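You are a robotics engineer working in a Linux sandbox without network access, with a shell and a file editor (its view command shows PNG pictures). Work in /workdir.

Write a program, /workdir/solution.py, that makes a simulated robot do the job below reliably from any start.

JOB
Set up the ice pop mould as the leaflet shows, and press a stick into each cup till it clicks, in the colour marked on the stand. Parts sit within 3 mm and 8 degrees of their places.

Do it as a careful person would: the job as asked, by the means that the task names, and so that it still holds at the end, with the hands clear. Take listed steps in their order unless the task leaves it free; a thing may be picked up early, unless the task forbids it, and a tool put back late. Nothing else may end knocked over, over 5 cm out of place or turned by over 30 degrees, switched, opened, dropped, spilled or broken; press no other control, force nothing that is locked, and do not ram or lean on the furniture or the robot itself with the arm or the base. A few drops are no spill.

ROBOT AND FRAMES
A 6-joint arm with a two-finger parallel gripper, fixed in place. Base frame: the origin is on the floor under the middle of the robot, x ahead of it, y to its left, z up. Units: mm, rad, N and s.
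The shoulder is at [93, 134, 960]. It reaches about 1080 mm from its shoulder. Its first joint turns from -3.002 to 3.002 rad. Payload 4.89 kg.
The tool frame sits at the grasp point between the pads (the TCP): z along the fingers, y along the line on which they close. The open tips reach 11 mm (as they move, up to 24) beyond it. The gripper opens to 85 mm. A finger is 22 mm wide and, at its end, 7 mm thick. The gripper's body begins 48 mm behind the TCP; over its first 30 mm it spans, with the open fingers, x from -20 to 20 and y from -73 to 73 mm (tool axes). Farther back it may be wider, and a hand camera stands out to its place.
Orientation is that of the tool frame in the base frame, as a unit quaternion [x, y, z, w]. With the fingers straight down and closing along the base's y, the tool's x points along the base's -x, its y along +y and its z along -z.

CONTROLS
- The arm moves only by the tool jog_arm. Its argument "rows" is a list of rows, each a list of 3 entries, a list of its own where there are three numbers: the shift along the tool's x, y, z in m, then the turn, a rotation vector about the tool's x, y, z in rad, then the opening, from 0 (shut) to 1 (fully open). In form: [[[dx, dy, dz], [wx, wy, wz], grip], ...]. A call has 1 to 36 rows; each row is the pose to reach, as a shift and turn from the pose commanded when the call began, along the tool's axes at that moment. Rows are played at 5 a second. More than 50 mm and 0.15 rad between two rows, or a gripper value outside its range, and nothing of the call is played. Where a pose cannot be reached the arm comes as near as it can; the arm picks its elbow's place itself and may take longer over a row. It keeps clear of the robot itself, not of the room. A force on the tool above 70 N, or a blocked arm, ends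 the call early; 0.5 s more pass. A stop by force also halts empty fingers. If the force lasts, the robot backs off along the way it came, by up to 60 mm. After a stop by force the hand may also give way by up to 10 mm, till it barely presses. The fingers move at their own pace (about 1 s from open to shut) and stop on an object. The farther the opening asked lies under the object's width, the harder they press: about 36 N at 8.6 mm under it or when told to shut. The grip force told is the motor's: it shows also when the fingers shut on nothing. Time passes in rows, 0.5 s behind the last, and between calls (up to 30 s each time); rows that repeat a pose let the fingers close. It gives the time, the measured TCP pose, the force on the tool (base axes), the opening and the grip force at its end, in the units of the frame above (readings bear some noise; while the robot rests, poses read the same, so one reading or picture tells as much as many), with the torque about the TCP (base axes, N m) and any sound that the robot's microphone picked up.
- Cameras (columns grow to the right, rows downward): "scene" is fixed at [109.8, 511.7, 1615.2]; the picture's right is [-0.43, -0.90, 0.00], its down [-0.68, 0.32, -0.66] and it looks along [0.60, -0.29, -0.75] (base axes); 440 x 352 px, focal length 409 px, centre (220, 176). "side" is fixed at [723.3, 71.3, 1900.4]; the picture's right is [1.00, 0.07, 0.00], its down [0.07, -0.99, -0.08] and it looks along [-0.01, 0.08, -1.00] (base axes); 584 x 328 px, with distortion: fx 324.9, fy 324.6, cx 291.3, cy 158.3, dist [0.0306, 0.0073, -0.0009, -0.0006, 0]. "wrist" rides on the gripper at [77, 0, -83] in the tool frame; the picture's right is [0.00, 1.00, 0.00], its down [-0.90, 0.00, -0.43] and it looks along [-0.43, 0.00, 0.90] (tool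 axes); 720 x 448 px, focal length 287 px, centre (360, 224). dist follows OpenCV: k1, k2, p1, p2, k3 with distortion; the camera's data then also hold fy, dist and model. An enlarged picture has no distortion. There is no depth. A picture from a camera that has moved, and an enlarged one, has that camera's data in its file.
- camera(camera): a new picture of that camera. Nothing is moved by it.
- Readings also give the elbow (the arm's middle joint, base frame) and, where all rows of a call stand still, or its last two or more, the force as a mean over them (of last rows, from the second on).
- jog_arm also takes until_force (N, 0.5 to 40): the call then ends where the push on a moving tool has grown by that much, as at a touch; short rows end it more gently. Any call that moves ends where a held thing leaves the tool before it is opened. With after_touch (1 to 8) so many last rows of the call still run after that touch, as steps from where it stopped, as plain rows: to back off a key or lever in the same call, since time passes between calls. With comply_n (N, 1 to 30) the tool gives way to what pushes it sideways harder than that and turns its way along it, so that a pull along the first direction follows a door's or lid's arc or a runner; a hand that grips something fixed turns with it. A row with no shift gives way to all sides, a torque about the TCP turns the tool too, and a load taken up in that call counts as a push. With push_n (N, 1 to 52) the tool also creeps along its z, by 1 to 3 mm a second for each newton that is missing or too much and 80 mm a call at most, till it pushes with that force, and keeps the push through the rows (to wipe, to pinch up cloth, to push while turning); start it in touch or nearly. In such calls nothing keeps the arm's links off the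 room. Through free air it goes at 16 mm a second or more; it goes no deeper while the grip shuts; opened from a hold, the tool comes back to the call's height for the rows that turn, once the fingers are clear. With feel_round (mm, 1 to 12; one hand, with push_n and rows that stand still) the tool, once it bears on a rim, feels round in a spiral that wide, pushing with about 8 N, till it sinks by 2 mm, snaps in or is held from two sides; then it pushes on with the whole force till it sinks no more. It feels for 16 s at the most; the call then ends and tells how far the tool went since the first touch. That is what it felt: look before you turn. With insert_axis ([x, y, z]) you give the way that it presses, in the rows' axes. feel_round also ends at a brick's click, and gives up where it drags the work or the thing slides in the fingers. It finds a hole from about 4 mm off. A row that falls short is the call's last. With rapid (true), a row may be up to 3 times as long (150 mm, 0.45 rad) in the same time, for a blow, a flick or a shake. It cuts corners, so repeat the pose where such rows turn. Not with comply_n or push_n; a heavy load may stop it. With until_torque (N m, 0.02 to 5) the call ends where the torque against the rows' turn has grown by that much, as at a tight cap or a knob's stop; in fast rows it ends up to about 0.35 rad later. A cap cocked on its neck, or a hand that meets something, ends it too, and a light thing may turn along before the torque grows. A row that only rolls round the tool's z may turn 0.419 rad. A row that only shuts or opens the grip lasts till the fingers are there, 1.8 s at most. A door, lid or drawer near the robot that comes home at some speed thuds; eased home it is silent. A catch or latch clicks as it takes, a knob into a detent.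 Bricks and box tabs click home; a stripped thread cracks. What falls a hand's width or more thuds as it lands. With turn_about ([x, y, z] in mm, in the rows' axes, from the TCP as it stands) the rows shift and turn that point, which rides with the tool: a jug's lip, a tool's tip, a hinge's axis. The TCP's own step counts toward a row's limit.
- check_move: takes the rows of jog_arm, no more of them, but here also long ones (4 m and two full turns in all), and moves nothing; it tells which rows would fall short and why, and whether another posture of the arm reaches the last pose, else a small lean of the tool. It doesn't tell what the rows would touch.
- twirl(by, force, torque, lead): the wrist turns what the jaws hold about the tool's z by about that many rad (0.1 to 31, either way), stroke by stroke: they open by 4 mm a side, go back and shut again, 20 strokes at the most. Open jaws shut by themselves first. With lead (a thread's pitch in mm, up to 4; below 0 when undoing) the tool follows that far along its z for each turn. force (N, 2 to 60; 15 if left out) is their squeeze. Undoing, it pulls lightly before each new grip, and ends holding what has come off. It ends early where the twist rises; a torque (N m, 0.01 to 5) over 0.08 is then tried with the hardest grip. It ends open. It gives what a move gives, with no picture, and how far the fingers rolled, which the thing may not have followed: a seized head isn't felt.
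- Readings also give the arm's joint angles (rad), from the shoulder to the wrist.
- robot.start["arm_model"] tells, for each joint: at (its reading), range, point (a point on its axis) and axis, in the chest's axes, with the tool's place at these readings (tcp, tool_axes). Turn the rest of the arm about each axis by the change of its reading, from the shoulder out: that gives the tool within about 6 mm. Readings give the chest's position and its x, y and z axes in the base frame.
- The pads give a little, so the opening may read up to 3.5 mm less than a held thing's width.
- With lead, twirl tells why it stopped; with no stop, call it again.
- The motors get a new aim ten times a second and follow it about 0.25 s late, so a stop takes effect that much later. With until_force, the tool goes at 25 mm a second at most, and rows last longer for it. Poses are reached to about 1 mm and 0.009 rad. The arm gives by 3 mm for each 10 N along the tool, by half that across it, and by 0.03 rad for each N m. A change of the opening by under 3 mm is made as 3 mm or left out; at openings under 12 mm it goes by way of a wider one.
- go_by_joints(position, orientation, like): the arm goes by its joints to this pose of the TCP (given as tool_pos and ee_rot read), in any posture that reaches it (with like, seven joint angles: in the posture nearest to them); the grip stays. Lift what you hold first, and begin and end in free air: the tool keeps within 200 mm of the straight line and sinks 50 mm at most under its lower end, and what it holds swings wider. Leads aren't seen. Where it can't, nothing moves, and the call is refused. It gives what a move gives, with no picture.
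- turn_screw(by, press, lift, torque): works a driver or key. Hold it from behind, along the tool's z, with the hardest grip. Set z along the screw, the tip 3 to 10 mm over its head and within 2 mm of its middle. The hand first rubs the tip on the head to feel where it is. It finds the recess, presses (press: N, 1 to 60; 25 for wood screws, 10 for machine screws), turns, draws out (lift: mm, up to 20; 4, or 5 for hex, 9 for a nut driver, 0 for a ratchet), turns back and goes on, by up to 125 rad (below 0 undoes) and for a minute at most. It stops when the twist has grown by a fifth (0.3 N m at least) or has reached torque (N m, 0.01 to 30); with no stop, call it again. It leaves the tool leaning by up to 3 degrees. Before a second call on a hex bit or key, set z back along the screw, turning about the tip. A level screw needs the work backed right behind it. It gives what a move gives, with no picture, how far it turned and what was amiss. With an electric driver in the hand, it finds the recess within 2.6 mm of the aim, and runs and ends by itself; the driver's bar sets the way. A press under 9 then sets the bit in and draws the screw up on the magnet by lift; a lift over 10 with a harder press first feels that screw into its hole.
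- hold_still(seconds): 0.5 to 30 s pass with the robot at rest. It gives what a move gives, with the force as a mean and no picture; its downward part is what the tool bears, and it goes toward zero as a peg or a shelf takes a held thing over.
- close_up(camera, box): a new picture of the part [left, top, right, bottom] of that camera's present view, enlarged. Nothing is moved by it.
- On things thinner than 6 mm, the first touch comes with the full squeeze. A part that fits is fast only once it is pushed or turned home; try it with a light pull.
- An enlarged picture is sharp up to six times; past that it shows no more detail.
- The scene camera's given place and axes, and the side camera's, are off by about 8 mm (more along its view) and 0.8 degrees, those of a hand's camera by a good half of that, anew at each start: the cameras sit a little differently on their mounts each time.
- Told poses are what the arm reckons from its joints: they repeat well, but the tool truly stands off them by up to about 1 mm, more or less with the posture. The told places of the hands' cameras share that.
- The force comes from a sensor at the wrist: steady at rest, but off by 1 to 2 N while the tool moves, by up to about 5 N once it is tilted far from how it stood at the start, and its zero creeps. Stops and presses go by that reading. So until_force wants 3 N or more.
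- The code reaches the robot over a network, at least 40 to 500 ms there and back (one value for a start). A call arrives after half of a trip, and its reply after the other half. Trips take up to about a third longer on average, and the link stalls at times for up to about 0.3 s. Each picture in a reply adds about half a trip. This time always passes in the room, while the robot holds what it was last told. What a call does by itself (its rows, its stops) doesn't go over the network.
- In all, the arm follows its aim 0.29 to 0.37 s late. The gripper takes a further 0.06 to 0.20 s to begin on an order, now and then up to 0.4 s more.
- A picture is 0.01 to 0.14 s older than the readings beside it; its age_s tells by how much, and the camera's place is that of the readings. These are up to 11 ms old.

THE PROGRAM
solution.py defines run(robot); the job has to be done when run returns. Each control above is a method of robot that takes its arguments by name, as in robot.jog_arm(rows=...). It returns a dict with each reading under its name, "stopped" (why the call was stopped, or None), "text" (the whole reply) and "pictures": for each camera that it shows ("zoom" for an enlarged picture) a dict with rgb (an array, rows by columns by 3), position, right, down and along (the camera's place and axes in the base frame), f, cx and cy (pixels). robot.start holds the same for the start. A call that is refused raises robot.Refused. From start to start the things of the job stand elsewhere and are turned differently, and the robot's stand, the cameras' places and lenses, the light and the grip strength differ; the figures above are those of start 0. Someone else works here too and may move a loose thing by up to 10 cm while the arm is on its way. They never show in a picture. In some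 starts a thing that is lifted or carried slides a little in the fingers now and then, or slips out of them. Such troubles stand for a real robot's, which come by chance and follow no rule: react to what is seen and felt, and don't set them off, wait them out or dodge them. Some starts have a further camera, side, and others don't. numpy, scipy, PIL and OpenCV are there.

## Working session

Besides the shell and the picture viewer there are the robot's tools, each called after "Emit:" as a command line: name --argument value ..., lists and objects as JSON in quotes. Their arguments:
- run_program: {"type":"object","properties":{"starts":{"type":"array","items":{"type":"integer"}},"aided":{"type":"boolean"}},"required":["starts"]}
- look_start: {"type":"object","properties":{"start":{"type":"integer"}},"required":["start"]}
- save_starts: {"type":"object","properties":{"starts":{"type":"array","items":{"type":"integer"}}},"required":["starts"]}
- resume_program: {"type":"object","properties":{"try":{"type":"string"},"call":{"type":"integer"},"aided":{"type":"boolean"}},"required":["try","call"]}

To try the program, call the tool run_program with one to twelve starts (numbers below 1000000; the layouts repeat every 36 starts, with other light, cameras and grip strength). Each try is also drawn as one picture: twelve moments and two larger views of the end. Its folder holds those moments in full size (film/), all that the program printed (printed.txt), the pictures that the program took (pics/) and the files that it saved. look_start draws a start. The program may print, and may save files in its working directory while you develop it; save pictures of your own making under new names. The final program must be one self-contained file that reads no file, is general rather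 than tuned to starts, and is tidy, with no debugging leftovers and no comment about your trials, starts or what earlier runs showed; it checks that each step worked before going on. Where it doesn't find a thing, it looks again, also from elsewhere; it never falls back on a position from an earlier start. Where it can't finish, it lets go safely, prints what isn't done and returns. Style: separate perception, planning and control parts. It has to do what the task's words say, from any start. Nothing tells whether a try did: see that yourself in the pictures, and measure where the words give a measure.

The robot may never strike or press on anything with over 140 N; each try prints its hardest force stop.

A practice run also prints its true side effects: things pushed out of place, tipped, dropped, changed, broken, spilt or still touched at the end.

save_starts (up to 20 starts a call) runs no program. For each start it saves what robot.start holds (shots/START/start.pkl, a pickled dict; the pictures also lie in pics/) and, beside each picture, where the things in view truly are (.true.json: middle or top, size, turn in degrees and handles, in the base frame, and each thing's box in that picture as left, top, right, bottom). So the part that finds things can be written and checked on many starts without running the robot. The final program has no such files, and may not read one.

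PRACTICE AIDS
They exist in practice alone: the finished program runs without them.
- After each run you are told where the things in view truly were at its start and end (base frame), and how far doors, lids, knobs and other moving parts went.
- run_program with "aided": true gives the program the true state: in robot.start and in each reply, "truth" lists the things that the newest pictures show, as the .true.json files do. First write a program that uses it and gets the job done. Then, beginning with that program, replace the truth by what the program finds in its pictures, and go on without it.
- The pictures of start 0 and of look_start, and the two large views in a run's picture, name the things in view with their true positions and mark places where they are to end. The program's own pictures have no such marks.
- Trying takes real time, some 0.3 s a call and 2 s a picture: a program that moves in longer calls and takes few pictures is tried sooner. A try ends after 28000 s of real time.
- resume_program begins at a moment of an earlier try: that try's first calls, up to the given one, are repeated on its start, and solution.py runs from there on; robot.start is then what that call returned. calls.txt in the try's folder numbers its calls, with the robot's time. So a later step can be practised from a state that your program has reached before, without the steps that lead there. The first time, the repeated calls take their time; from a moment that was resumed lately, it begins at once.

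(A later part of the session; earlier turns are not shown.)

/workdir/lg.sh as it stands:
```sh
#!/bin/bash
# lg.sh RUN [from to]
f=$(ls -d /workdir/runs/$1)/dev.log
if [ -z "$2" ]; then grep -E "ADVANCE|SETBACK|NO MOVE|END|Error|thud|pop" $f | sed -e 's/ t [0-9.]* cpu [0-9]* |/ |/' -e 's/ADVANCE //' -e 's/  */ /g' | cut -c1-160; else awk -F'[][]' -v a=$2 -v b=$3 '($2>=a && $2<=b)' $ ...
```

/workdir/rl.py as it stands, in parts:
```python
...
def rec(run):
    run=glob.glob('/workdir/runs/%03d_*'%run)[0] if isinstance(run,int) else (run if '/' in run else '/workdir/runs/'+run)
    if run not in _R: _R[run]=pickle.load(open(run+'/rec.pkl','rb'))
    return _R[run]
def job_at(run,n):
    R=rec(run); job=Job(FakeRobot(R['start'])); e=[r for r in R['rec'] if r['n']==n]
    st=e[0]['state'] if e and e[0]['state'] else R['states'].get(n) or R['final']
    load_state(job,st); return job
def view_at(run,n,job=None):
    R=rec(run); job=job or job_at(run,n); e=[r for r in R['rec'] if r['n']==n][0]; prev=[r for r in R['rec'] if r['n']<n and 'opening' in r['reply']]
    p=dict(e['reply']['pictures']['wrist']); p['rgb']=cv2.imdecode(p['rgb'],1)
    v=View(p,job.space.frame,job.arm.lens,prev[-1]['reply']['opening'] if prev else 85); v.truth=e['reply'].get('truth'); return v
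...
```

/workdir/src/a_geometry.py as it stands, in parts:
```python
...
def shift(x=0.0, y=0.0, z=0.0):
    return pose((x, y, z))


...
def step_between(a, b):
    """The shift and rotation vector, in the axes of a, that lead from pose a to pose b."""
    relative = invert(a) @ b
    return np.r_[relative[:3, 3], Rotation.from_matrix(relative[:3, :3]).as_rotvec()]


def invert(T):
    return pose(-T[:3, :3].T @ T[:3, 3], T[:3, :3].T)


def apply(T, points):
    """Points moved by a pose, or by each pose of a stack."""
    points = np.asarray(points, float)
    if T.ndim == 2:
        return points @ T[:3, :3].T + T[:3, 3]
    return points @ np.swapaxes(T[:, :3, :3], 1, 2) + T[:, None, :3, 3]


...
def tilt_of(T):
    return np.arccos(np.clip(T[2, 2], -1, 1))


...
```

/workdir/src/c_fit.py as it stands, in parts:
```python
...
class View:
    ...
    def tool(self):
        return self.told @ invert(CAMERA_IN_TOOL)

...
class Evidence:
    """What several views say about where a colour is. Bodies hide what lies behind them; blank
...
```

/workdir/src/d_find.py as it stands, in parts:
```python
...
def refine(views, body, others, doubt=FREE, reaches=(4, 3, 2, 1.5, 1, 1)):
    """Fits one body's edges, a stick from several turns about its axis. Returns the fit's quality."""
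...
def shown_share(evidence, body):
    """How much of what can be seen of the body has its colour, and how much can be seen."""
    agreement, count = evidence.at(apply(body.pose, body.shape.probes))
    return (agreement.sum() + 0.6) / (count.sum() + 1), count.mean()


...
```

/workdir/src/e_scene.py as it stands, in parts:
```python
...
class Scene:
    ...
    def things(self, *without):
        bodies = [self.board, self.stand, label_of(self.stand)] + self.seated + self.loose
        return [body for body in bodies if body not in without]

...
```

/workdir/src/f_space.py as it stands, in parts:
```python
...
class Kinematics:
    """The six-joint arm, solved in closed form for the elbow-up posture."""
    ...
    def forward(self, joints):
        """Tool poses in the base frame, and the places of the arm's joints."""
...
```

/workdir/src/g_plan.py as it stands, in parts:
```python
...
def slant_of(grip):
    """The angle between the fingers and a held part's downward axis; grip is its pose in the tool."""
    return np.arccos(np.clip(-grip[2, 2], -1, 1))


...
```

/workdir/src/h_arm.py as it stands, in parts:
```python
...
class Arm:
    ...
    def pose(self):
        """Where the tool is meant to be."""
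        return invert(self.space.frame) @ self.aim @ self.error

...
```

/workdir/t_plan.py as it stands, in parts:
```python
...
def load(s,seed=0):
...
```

View /workdir/v/a.png

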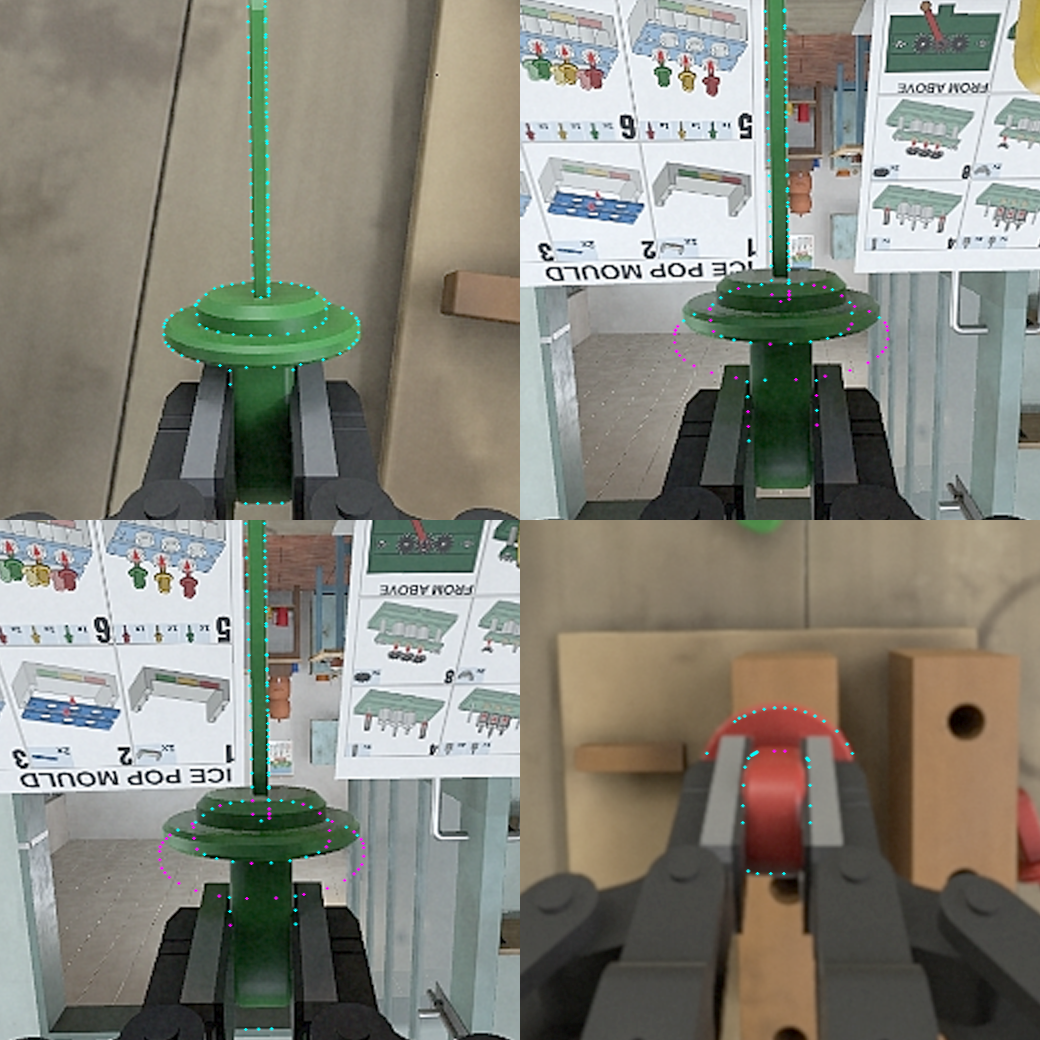

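```bash
cd /workdir && cat > t3.py <<'E'
exec(open('rl.py').read())
for run in sorted(glob.glob('runs/01[0-9]_*')+glob.glob('runs/02*')):
    if not os.path.exists(run+'/rec.pkl'): continue
    R=rec('/workdir/'+run); K=Kinematics(R['start']); seen=0
    for r in R['rec']:
        t=r['reply'].get('text','')
        if r['name']=='jog_arm' and ('short' in t or 'body' in t) and seen<2:
            seen+=1
            q=np.delete(np.array(r['reply']['joint angles']),2); T,(e,w,k,c)=K.forward(q)
            print(run,r['n'],[l for l in t.split('\n') if 'short' in l or 'body' in l][0][:260]); print('   origin',K.origin,'q',np.degrees(q).round(0),'elbow',e[0].round(),'wrist',w[0].round(),'kn',k[0].round(),'c',c[0].round(),'tcp',T[0,:3,3].round(),'cam',apply(T[0],CAMERA_IN_TOOL[:3,3]).round())
print(R['start']['arm_model'], vars(K))
E
python3 t3.py
```

```text
runs/019_start14 178 out of reach, approached as far as the arm can: row 26 (row 26: the arm would meet the robot's body; short by 11.0 mm and 0.0 rad)
   origin [ 59.9  -0.2 960. ] q [  5.  49. 156. 257.  66. 162.] elbow [ 381.   30. 1237.] wrist [213.  14. 883.] kn [201. 148. 883.] c [263. 154. 961.] tcp [426. 267. 822.] cam [407. 254. 932.]
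runs/019_start14 195 out of reach, approached as far as the arm can: row 16 (row 16: the arm would meet the robot's body; short by 11.0 mm and 0.0 rad)
   origin [ 59.9  -0.2 960. ] q [  6.  49. 156. 257.  67. 162.] elbow [ 381.   31. 1237.] wrist [214.  15. 883.] kn [201. 148. 883.] c [262. 154. 961.] tcp [426. 267. 823.] cam [406. 254. 933.]
runs/019_start19 226 out of reach, approached as far as the arm can: row 26 (row 26: the arm would meet the robot's body; short by 3.0 mm and 0.0 rad)
   origin [ 60.3   0.1 960.1] q [ -7.  49. 156. 248.  51. 147.] elbow [ 379.  -37. 1239.] wrist [216. -18. 883.] kn [232. 115. 883.] c [304. 106. 952.] tcp [451. 241. 814.] cam [433. 225. 924.]
runs/019_start7 354 out of reach, approached as far as the arm can: row 1 (row 1: joint 3 at its end (1 is at the shoulder); short by 7.0 mm and 0.017 rad)
   origin [ 60.1   0.  960.1] q [23. 63.  1. 45. 91. 67.] elbow [ 408.  148. 1154.] wrist [ 733.  287. 1325.] kn [ 680.  410. 1325.] c [ 767.  447. 1293.] tcp [ 697.  414. 1063.] cam [ 667.  480. 1150.]
{'at': [-0.26285, -0.02059, 0.0, 1.65946, 1.63974, 1.57062, -0.26267], 'range': [[-2.96706, 2.96706], [-1.65806, 1.95477], [0.0, 0.0], [0.03491, 2.86234], [-1.15192, 4.76475], [-2.96706, 2.96706], [-3.05433, 3.05433]], 'point': [[60.0, 0.0, 0.0], [95.8, 133.3, 0.0], [95.8, 133.3, 0.0], [53.4, 9.0, 424.9], [431.0, -92.6, 398.3], [464.0, 30.1, 398.3], [560.7, 4.1, 298.4]], 'axis': [[0.0, 0.0, 1.0], [0.2598, 0.9657, 0.0], [0.0, 0.0, 0.0], [0.2598, 0.9657, 0.0], [-0.2598, -0.9657, 0.0], [-0.9657, 0.2598, -0.001], [0.001, -0.0002, -1.0]], 'slides': [False, False, False, False, False, False, False], 'tcp': [560.8, 4.1, 156.3], 'tool_axes': [[-1.0, 0.0, -0.001], [0.0, 1.0, -0.0002], [0.001, -0.0002, -1.0]]} {'origin': array([ 60.1,   0. , 960.1]),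 'upper': np.float64(425.003495297835), 'fore': np.float64(391.9477277078243), 'side': np.float64(134.02677), 'wrist': np.float64(100.03809000000004), 'hand': np.float64(242.102), 'limits': array([[-2.97,  2.97],
       [-1.66,  1.95],
       [ 0.03,  2.86],
       [-1.15,  4.76],
       [-2.97,  2.97],
       [-3.05,  3.05]])}
```

```bash
cd /workdir && cat > t3.py <<'E'
exec(open('rl.py').read())
R=rec('019_start7'); K=Kinematics(R['start'])
for r in R['rec']:
    if 348<=r['n']<=356 and r['name']=='jog_arm':
        q=np.delete(np.array(r['reply']['joint angles']),2); T,(e,w,k,c)=K.forward(q)
        print(r['n'],len(r['kw']['rows']),np.degrees(q).round(1),T[0,:3,3].round(1),r['reply']['tool_pos'],r['reply']['stopped'], np.round(r['kw']['rows'][0][0],4),np.round(r['kw']['rows'][0][1],3))
E
python3 t3.py; ./lg.sh 019_start7 338 356
```

```text
348 6 [   1.1   44.6   50.6  113.   109.4 -136.4] [ 912.6   70.  1040.8] [912.7, 70.4, 1040.8] None [-0. -0. -0.] [-0.01  0.02 -0.13]
350 10 [  19.5   57.3   25.    79.3  125.3 -103.3] [ 849.8  273.2 1040. ] [849.7, 272.9, 1039.6] None [ 0.   -0.01 -0.01] [0.01 0.   0.01]
352 27 [23.3 61.3  5.  46.9 90.7 67.2] [ 693.1  415.6 1060.3] [693.2, 415.3, 1060.3] None [ 0.01 -0.   -0.01] [ 0.01 -0.01  0.02]
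354 12 [23.1 62.9  1.2 45.4 90.6 67.4] [ 696.5  414.4 1063.5] [696.5, 414.6, 1063.9] None [-0.01  0.   -0.01] [-0.02 -0.    0.01]
355 3 [23.1 62.9  1.2 45.4 90.6 67.4] [ 696.5  414.4 1063.5] [696.3, 414.5, 1063.9] None [0. 0. 0.] [-0. -0. -0.]
356 11 [  7.9  32.5  78.7 111.4  90.6  58. ] [729.8 225.8 935.1] [729.4, 226.0, 934.2] None [-0.01 -0.01  0.  ] [-0.02 -0.    0.01]
[338] jog 2 {} [-101.4 144.7 67.5] F [ 2.4 -2.5 -2.3] op 37.5 ff 0.1 hardest press of base, trunk or arm so far: 54 N / stops so far: 2
[338] SETBACK the fingers met something on the way to a stick
[339] jog 8 {} [-100. 149. 198.4] F [ 2.5 -2.9 -2.6] op 37.5 ff 0.2 hardest press of base, trunk or arm so far: 54 N / stops so far: 2
[340] jog 36 {} [-297.7 -91.4 272.5] F [ 1.7 -2.4 -2. ] op 37.5 ff 0.0 hardest press of base, trunk or arm so far: 54 N / stops so far: 2
[341] jog 12 {} [-347.8 -153.5 291. ] F [ 2.1 -2.8 -2.3] op 37.5 ff 0.0 hardest press of base, trunk or arm so far: 54 N / stops so far: 2
[343] jog 13 {} [ -23.8 -229. 223.1] F [ 1. -3.5 -2.9] op 37.5 ff 0.0 hardest press of base, trunk or arm so far: 54 N / stops so far: 2
[345] jog 12 {} [ 263.3 -173.1 293.8] F [ 1. -2.5 -2.6] op 37.5 ff 0.0 hardest press of base, trunk or arm so far: 54 N / stops so far: 2
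[347] jog 36 {} [191.8 36.6 301. ] F [ 1.3 -1.5 -0.1] op 37.5 ff 0.0 hardest press of base, trunk or arm so far: 54 N / stops so far: 2
[348] jog 6 {} [184.9 54.3 301.3] F [ 1.5 -1.5 -0.1] op 37.5 ff 0.1 hardest press of base, trunk or arm so far: 54 N / stops so far: 2
[350] jog 10 {} [ -2.9 152.7 300.1] F [ 1.2 -0.5 0.3] op 37.5 ff 0.1 hardest press of base, trunk or arm so far: 54 N / stops so far: 2
[352] jog 27 {} [-214.3 142.5 320.8] F [-0.4 0.1 0.1] op 37.5 ff 0.0 hardest press of base, trunk or arm so far: 54 N / stops so far: 2
[354] jog 12 {} [-211.5 144.3 324.4] F [-1. 0.3 0.1] op 37.5 ff 0.1 out of reach, approached as far as the arm can: row 1 (row 1: joint 3 at its end (1 is at the shoulder
[354] mould True [1.1 1.3 9.9] yaw -0.14
[354] SURVEY 6 views; marks ['red', 'yellow', 'green'] seated 12 loose 2 board [0.2 0.9] yaw -0.1
[354] ADVANCE back left stick cpu 116 | stick red [-54.1 32.9 106. ] yaw -5.1 tilt 0.6 head 139 -> ToSeat in place cost 0.3+0.5 w 12 slant 0 lean 1/0
[355] jog 3 {} [-211.5 144.1 324.4] F [-0.8 0.1 0.3] op 25.7 ff 0.0 hardest press of base, trunk or arm so far: 54 N / stops so far: 2
[356] jog 11 {} [-54.7 34.4 194.7] F [-0.1 -0.8 0. ] op 25.7 ff 0.1 hardest press of base, trunk or arm so far: 54 N / stops so far: 2
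```

```bash
cd /workdir && cat > t_grip.py <<'E'
exec(open('rl.py').read())
CASES='v/gripcases.pkl'
def cases():
    for run in sorted(glob.glob('runs/01[89]_*')):
        R=rec('/workdir/'+run)
        for r in R['rec']:
            if r['name']=='camera' and r['state'] and r['state']['held'] is not None:
                job=job_at('/workdir/'+run,r['n']); v=view_at('/workdir/'+run,r['n'],job); h=job.hand; part=h.held; part.pose=v.tool@h.grip
                F=invert(job.space.frame); ts=[(np.linalg.norm(apply(F,t['centre'])-part.middle),apply(F,t['centre']),t['tilt']) for t in v.truth or [] if part.kind in t['name']]
                if not ts: continue
                d,c,tilt=min(ts,key=lambda t:t[0])
                if d>25: continue
                flat=None
                if part.kind!='cup':
                    i=np.argmax(np.abs(h.grip[1,:3]))
                    if abs(h.grip[1,i])>0.995: flat=np.eye(3)[i]
                doubt=FREE if flat is None else np.r_[8-6.5*flat,0.02+0.28*flat]
                yield run[5:],r['n'],job,v,part,doubt,c,tilt
def err(part,c,tilt): return np.r_[part.middle-c,np.degrees(tilt_of(part.pose))-tilt]
if __name__=='__main__':
  rows=[]
  for run,n,job,v,part,doubt,c,tilt in cases():
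    prior=part.pose.copy(); e0=err(part,c,tilt); others=job.scene.things(part)
    out=[]
    def trial(P,d):
        b=part.at(P); q=refine([v],b,others,d); s=shown_share(Evidence([v],part.tint,others),b)[0]
        st=step_between(prior,b.pose); 
        out.append((q[0],q[1],s,np.linalg.norm(b.middle-part.middle),np.degrees(np.arccos(np.clip(prior[:3,2]@b.pose[:3,2],-1,1))),*err(b,c,tilt)))
    trial(prior,np.minimum(doubt,[.3,.3,.3,.004,.004,.004])); trial(prior,np.minimum(doubt,[1,1,1,.015,.015,.015])); trial(prior,doubt)
    for a in np.arange(6)*np.pi/3: trial(v.tool@shift(7*np.cos(a),0,7*np.sin(a))@invert(v.tool)@prior,doubt)
    rows.append((run,n,part.kind,part.tint,np.degrees(slant_of(job.hand.grip)),e0,np.array(out)))
  pickle.dump(rows,open(CASES,'wb')); print(len(rows))
E
time python3 t_grip.py
cat > t4.py <<'E'
import pickle,numpy as np
np.set_printoptions(precision=2,suppress=True,linewidth=200)
rows=pickle.load(open('v/gripcases.pkl','rb'))
for run,n,kind,tint,slant,e0,o in rows:
    E=np.linalg.norm(o[:,5:8],axis=1)
    if np.linalg.norm(e0[:3])>3 or E[2]>3 or abs(o[2,8])>3:
        b=np.argmax(o[:,0])
        f=lambda i:'%.2f/%d s%.2f mv%.0f/%.0f E%.1f/%.0f'%(*o[i,:5],E[i],o[i,8])
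        print(run,n,kind[0],tint[0],'sl%.0f'%slant,'prior %.1f/%.0f'%(np.linalg.norm(e0[:3]),e0[3]),'|',f(0),'|',f(2),'| best',b,f(b))
E
python3 t4.py
```

```text
283
018_start1 171 s r sl7 prior 3.1/1 | 0.81/72 s0.98 mv0/0 E2.9/1 | 0.88/72 s0.99 mv1/1 E2.7/1 | best 2 0.88/72 s0.99 mv1/1 E2.7/1
018_start1 173 s r sl7 prior 3.0/-1 | 0.83/72 s0.99 mv0/0 E3.0/-1 | 0.85/75 s0.99 mv0/2 E3.3/1 | best 2 0.85/75 s0.99 mv0/2 E3.3/1
018_start1 210 s g sl68 prior 2.7/3 | 0.71/43 s0.77 mv0/0 E2.7/3 | 0.87/42 s0.78 mv4/1 E6.5/2 | best 5 0.87/42 s0.74 mv5/1 E7.5/2
018_start1 212 s g sl67 prior 7.9/-2 | 0.88/42 s0.95 mv0/0 E7.9/-2 | 0.88/42 s0.95 mv1/0 E8.9/-2 | best 8 0.90/40 s0.94 mv2/1 E6.3/-1
018_start1 330 s r sl54 prior 3.7/0 | 0.84/127 s0.90 mv0/0 E3.8/0 | 0.88/105 s0.84 mv1/0 E3.8/0 | best 1 0.89/127 s0.84 mv1/0 E3.9/0
018_start1 332 s r sl54 prior 3.4/-1 | 0.90/126 s0.80 mv0/0 E3.3/-1 | 0.91/127 s0.79 mv0/0 E3.1/-1 | best 8 0.91/127 s0.79 mv1/0 E2.9/-1
018_start1 404 s g sl60 prior 4.0/0 | 0.48/50 s0.89 mv0/0 E3.8/0 | 0.74/44 s0.92 mv6/1 E8.0/1 | best 2 0.74/44 s0.92 mv6/1 E8.0/1
018_start1 406 s g sl60 prior 9.4/-1 | 0.73/44 s0.92 mv0/0 E9.4/-1 | 0.74/42 s0.93 mv2/1 E7.9/1 | best 1 0.75/44 s0.93 mv0/0 E9.2/-1
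018_start2 27 s r sl153 prior 4.1/3 | 0.65/140 s0.94 mv0/0 E4.0/3 | 0.83/136 s0.99 mv2/7 E6.0/-4 | best 4 0.87/143 s0.99 mv3/3 E2.3/1
018_start2 29 s r sl146 prior 4.0/-8 | 0.75/136 s0.94 mv0/0 E3.9/-8 | 0.92/141 s0.99 mv1/8 E2.5/-0 | best 2 0.92/141 s0.99 mv1/8 E2.5/-0
018_start3 255 s y sl60 prior 3.3/0 | 0.73/48 s0.81 mv0/0 E3.2/0 | 0.84/51 s0.81 mv3/3 E4.4/1 | best 5 0.84/49 s0.84 mv6/5 E7.6/2
018_start3 257 s y sl61 prior 5.1/-2 | 0.61/45 s0.95 mv0/0 E5.1/-2 | 0.89/45 s0.94 mv3/3 E3.0/1 | best 2 0.89/45 s0.94 mv3/3 E3.0/1
018_start3 276 s g sl113 prior 1.4/0 | 0.83/48 s0.71 mv0/0 E1.5/0 | 0.85/48 s0.66 mv2/2 E3.3/-2 | best 8 0.85/48 s0.66 mv1/1 E2.3/-1
018_start3 278 s g sl111 prior 3.6/-2 | 0.90/48 s0.85 mv0/0 E3.6/-2 | 0.90/50 s0.91 mv1/1 E4.3/-3 | best 8 0.91/46 s0.83 mv0/0 E3.2/-2
018_start3 323 s r sl67 prior 3.1/3 | 0.79/42 s0.70 mv0/0 E3.1/3 | 0.89/43 s0.70 mv2/1 E5.3/2 | best 5 0.95/40 s0.67 mv2/2 E5.0/1
018_start3 325 s r sl66 prior 4.2/-2 | 0.71/42 s0.77 mv0/0 E4.2/-2 | 0.94/39 s0.76 mv2/1 E2.6/-0 | best 2 0.94/39 s0.76 mv2/1 E2.6/-0
018_start3 370 s y sl58 prior 3.1/-1 | 0.82/132 s0.64 mv0/0 E3.1/-1 | 0.82/131 s0.63 mv1/0 E3.6/-1 | best 0 0.82/132 s0.64 mv0/0 E3.1/-1
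018_start3 413 s g sl59 prior 4.0/-4 | 0.52/20 s0.68 mv0/0 E3.9/-4 | 0.92/25 s0.62 mv4/4 E1.4/-0 | best 2 0.92/25 s0.62 mv4/4 E1.4/-0
018_start3 415 s g sl63 prior 3.5/-4 | 0.52/26 s0.98 mv0/0 E3.4/-4 | 0.88/22 s0.97 mv3/2 E2.3/-2 | best 5 0.89/25 s0.98 mv4/1 E4.2/-3
019_start12 27 s g sl153 prior 3.1/0 | 0.76/124 s0.96 mv0/0 E3.1/0 | 0.77/125 s0.95 mv1/1 E2.4/-0 | best 2 0.77/125 s0.95 mv1/1 E2.4/-0
019_start12 29 s g sl152 prior 2.1/-1 | 0.75/125 s0.93 mv0/0 E2.0/-1 | 0.74/125 s0.95 mv2/0 E4.0/-1 | best 5 0.77/126 s0.97 mv6/3 E7.2/-4
019_start12 211 s r sl21 prior 1.2/1 | 0.68/37 s0.98 mv0/0 E1.3/1 | 0.88/47 s0.95 mv6/7 E7.0/7 | best 5 0.89/42 s0.98 mv3/4 E3.5/5
019_start12 240 s r sl22 prior 1.0/1 | 0.66/36 s0.98 mv0/0 E1.0/1 | 0.87/44 s0.95 mv5/6 E5.4/6 | best 5 0.92/40 s0.97 mv3/4 E3.9/5
019_start12 242 s r sl27 prior 6.1/-6 | 0.90/45 s0.92 mv0/0 E6.0/-6 | 0.93/43 s0.92 mv1/2 E5.4/-4 | best 2 0.93/43 s0.92 mv1/2 E5.4/-4
019_start12 291 s g sl113 prior 2.7/1 | 0.70/84 s0.66 mv0/0 E2.5/1 | 0.85/77 s0.77 mv1/2 E3.1/-1 | best 8 0.86/81 s0.75 mv1/2 E2.8/-1
019_start12 293 s g sl111 prior 3.4/-1 | 0.86/81 s0.91 mv0/0 E3.3/-1 | 0.85/83 s0.91 mv1/1 E2.9/0 | best 0 0.86/81 s0.91 mv0/0 E3.3/-1
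019_start12 349 s g sl74 prior 3.5/-0 | 0.87/138 s0.72 mv0/0 E3.5/-0 | 0.90/138 s0.75 mv2/0 E2.4/0 | best 2 0.90/138 s0.75 mv2/0 E2.4/0
019_start14 27 s g sl90 prior 4.3/11 | 0.18/119 s0.66 mv0/0 E4.3/12 | 0.47/118 s0.88 mv7/2 E8.7/10 | best 5 0.49/122 s0.89 mv13/2 E14.7/10
019_start14 29 s g sl89 prior 7.7/9 | 0.44/118 s0.96 mv0/0 E7.7/9 | 0.57/115 s0.99 mv5/3 E2.9/7 | best 5 0.65/116 s0.99 mv9/3 E16.5/7
019_start19 132 r b sl20 prior 5.3/-4 | 0.56/162 s0.98 mv0/0 E5.5/-4 | 0.95/168 s0.98 mv5/4 E1.4/0 | best 8 0.95/168 s0.98 mv5/4 E1.4/0
019_start19 136 r b sl24 prior 3.8/-3 | 0.75/168 s0.98 mv0/0 E3.9/-3 | 0.94/172 s0.98 mv3/3 E1.1/-0 | best 2 0.94/172 s0.98 mv3/3 E1.1/-0
019_start2 30 s r sl156 prior 4.9/4 | 0.73/140 s0.99 mv0/0 E4.8/4 | 0.90/139 s0.99 mv2/4 E2.5/0 | best 2 0.90/139 s0.99 mv2/4 E2.5/0
019_start2 508 s r sl74 prior 3.9/-1 | 0.94/133 s0.96 mv0/0 E3.8/-1 | 0.97/133 s0.96 mv2/1 E1.7/-1 | best 8 0.97/133 s0.96 mv2/1 E1.6/-1
019_start2 536 s y sl112 prior 2.1/3 | 0.78/54 s0.90 mv0/0 E2.1/3 | 0.99/43 s0.80 mv4/7 E2.3/9 | best 2 0.99/43 s0.80 mv4/7 E2.3/9
019_start2 538 s y sl119 prior 5.4/13 | 0.84/43 s0.90 mv0/0 E5.3/13 | 0.91/50 s0.83 mv5/10 E1.4/3 | best 2 0.91/50 s0.83 mv5/10 E1.4/3
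019_start2 540 s y sl109 prior 1.0/4 | 0.89/52 s0.81 mv0/0 E1.1/3 | 0.94/50 s0.87 mv8/13 E7.1/-9 | best 5 0.94/73 s0.93 mv9/16 E8.6/-13
019_start2 542 s y sl96 prior 7.1/-9 | 0.97/65 s0.96 mv0/0 E7.1/-9 | 0.97/50 s0.97 mv1/0 E7.6/-9 | best 5 0.98/48 s0.95 mv1/0 E7.8/-9
019_start2 602 s g sl59 prior 5.8/-4 | 0.70/21 s0.79 mv0/0 E5.8/-4 | 0.93/27 s0.83 mv5/4 E2.1/1 | best 8 0.94/22 s0.78 mv5/3 E1.0/-1
019_start2 604 s g sl63 prior 3.3/-1 | 0.86/26 s0.93 mv0/0 E3.3/-1 | 0.86/26 s0.90 mv0/0 E3.1/-1 | best 8 0.93/24 s0.92 mv8/5 E4.8/4
019_start7 27 s g sl90 prior 3.5/7 | 0.23/95 s0.87 mv0/0 E3.5/7 | 0.76/115 s0.95 mv3/4 E3.3/3 | best 2 0.76/115 s0.95 mv3/4 E3.3/3
019_start7 29 s g sl87 prior 3.7/6 | 0.72/125 s0.99 mv0/0 E3.6/6 | 0.80/122 s0.99 mv4/1 E1.3/5 | best 5 0.82/116 s0.99 mv8/1 E4.9/5
019_start7 211 s r sl76 prior 1.7/3 | 0.65/57 s0.86 mv0/0 E1.6/3 | 0.93/55 s0.83 mv3/2 E3.9/1 | best 2 0.93/55 s0.83 mv3/2 E3.9/1
019_start7 213 s r sl74 prior 4.5/-1 | 0.79/55 s0.83 mv0/0 E4.5/-1 | 0.85/55 s0.84 mv2/0 E2.8/-1 | best 2 0.85/55 s0.84 mv2/0 E2.8/-1
019_start7 278 s r sl75 prior 1.3/4 | 0.69/55 s0.96 mv0/0 E1.3/4 | 0.96/50 s0.95 mv3/3 E3.2/2 | best 2 0.96/50 s0.95 mv3/3 E3.2/2
019_start7 280 s r sl72 prior 4.5/-1 | 0.87/50 s0.92 mv0/0 E4.5/-1 | 0.84/51 s0.92 mv2/0 E2.6/-1 | best 0 0.87/50 s0.92 mv0/0 E4.5/-1
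019_start9 284 s g sl75 prior 3.3/-2 | 0.89/134 s0.93 mv0/0 E3.0/-2 | 0.96/135 s0.88 mv3/1 E1.7/-1 | best 2 0.96/135 s0.88 mv3/1 E1.7/-1
019_start9 286 s g sl76 prior 5.5/-1 | 0.56/135 s0.62 mv0/0 E5.6/-1 | 0.62/139 s0.59 mv10/1 E12.1/0 | best 3 0.93/140 s0.80 mv5/2 E1.8/1
019_start9 288 s g sl77 prior 11.5/-3 | 0.60/139 s0.57 mv0/0 E11.5/-3 | 0.62/138 s0.58 mv4/3 E8.3/-0 | best 4 0.92/140 s0.80 mv11/3 E1.8/-0
019_start9 290 s g sl80 prior 8.1/-5 | 0.59/112 s0.67 mv0/0 E8.1/-5 | 0.60/113 s0.69 mv0/0 E7.7/-5 | best 4 0.93/138 s0.85 mv7/5 E1.8/1
real	2m48.354s
user	4m48.374s
sys	0m2.457s
```

```bash
cd /workdir && cat > t5.py <<'E'
exec(open('t_grip.py').read().split("if __name__")[0])
rows=[]
D=[(1,.015),(1.5,.03),(2.5,.04),(4,.08),(8,.3)]
for run,n,job,v,part,doubt,c,tilt in cases():
    prior=part.pose.copy(); e0=err(part,c,tilt); others=job.scene.things(part); out=[]
    if part.kind=='cup' and n%3: continue
    def trial(P,d):
        b=part.at(P); q=refine([v],b,others,d)
        out.append((q[0],q[1],0,np.linalg.norm(b.middle-part.middle),np.degrees(np.arccos(np.clip(prior[:3,2]@b.pose[:3,2],-1,1))),*err(b,c,tilt)))
    for a,b in D: trial(prior,np.minimum(doubt,[a,a,a,b,b,9]))
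    rows.append((run,n,part.kind,part.tint,np.degrees(slant_of(job.hand.grip)),e0,np.array(out)))
pickle.dump(rows,open('v/grip2.pkl','wb'))
for kind in ('stick','cup','rail'):
    R=[r for r in rows if r[2]==kind]; first=[r for i,r in enumerate(R) if i==0 or R[i-1][1]!=r[1]-2]
    for name,S in (('all',R),('first',first)):
        print(kind,name,len(S),'prior',np.percentile([np.linalg.norm(r[5][:3]) for r in S],[50,90,100]),np.percentile([abs(r[5][3]) for r in S],[50,90,100]))
        for i,d in enumerate(D): print('    ',d,np.percentile([np.linalg.norm(r[6][i,5:8]) for r in S],[50,90,100]),np.percentile([abs(r[6][i,8]) for r in S],[50,90,100]),'edges',np.percentile([r[6][i,0] for r in S],[0,10,50]))
E
time OMP_NUM_THREADS=1 python3 t5.py
```

```text
stick all 108 prior [ 2.32  4.95 11.51] [ 0.91  4.06 12.73]
     (1, 0.015) [ 2.24  4.97 11.33] [ 0.89  3.78 12.62] edges [0.34 0.75 0.89]
     (1.5, 0.03) [ 2.19  4.47 11.21] [ 0.68  3.19 12.32] edges [0.39 0.77 0.89]
     (2.5, 0.04) [2.14 4.12 9.42] [ 0.65  3.01 12.15] edges [0.43 0.8  0.9 ]
     (4, 0.08) [ 2.19  4.71 10.09] [ 0.66  2.92 11.33] edges [0.41 0.81 0.9 ]
     (8, 0.3) [ 2.29  6.18 12.07] [ 0.69  3.24 10.26] edges [0.47 0.81 0.9 ]
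stick first 54 prior [2.25 3.94 5.79] [ 0.97  3.44 11.5 ]
     (1, 0.015) [1.91 3.41 5.23] [ 0.92  3.42 10.87] edges [0.34 0.76 0.89]
     (1.5, 0.03) [1.91 3.48 4.66] [ 0.64  2.6  10.33] edges [0.39 0.8  0.9 ]
     (2.5, 0.04) [1.87 3.67 4.23] [ 0.57  2.1  10.32] edges [0.43 0.81 0.9 ]
     (4, 0.08) [1.93 3.84 5.09] [ 0.61  2.2  10.34] edges [0.41 0.84 0.92]
     (8, 0.3) [2.11 5.39 8.74] [ 0.63  2.82 10.26] edges [0.47 0.84 0.91]
cup all 29 prior [1.27 1.88 2.52] [0.25 0.49 0.76]
     (1, 0.015) [1.31 1.82 2.46] [0.15 0.41 0.52] edges [0.7  0.74 0.86]
     (1.5, 0.03) [1.31 1.81 2.51] [0.16 0.42 0.56] edges [0.7  0.74 0.86]
     (2.5, 0.04) [1.34 1.8  2.55] [0.19 0.46 0.57] edges [0.7  0.74 0.86]
     (4, 0.08) [1.35 1.99 2.56] [0.21 0.52 0.94] edges [0.7  0.75 0.86]
     (8, 0.3) [1.36 1.99 2.7 ] [0.22 0.53 1.17] edges [0.7  0.75 0.86]
cup first 29 prior [1.27 1.88 2.52] [0.25 0.49 0.76]
     (1, 0.015) [1.31 1.82 2.46] [0.15 0.41 0.52] edges [0.7  0.74 0.86]
     (1.5, 0.03) [1.31 1.81 2.51] [0.16 0.42 0.56] edges [0.7  0.74 0.86]
     (2.5, 0.04) [1.34 1.8  2.55] [0.19 0.46 0.57] edges [0.7  0.74 0.86]
     (4, 0.08) [1.35 1.99 2.56] [0.21 0.52 0.94] edges [0.7  0.75 0.86]
     (8, 0.3) [1.36 1.99 2.7 ] [0.22 0.53 1.17] edges [0.7  0.75 0.86]
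rail all 80 prior [1.02 1.84 5.33] [0.44 0.9  3.76]
     (1, 0.015) [0.94 1.67 2.3 ] [0.37 0.81 1.19] edges [0.34 0.91 0.94]
     (1.5, 0.03) [0.92 1.69 1.94] [0.32 0.67 1.18] edges [0.35 0.91 0.94]
     (2.5, 0.04) [0.92 1.71 1.93] [0.31 0.73 1.18] edges [0.35 0.91 0.94]
     (4, 0.08) [0.92 1.72 2.04] [0.32 0.82 1.24] edges [0.35 0.91 0.94]
     (8, 0.3) [0.92 1.72 2.07] [0.33 0.82 1.46] edges [0.34 0.91 0.94]
rail first 58 prior [0.94 1.7  2.88] [0.37 0.84 1.43]
     (1, 0.015) [0.87 1.57 1.95] [0.29 0.73 1.19] edges [0.34 0.92 0.94]
     (1.5, 0.03) [0.87 1.59 1.94] [0.3  0.73 1.18] edges [0.35 0.92 0.94]
     (2.5, 0.04) [0.87 1.59 1.93] [0.3  0.8  1.18] edges [0.35 0.92 0.94]
     (4, 0.08) [0.87 1.59 2.04] [0.33 0.84 1.24] edges [0.35 0.92 0.94]
     (8, 0.3) [0.87 1.59 2.07] [0.33 0.84 1.46] edges [0.34 0.92 0.94]
real	0m55.321s
user	0m51.544s
sys	0m1.878s
```

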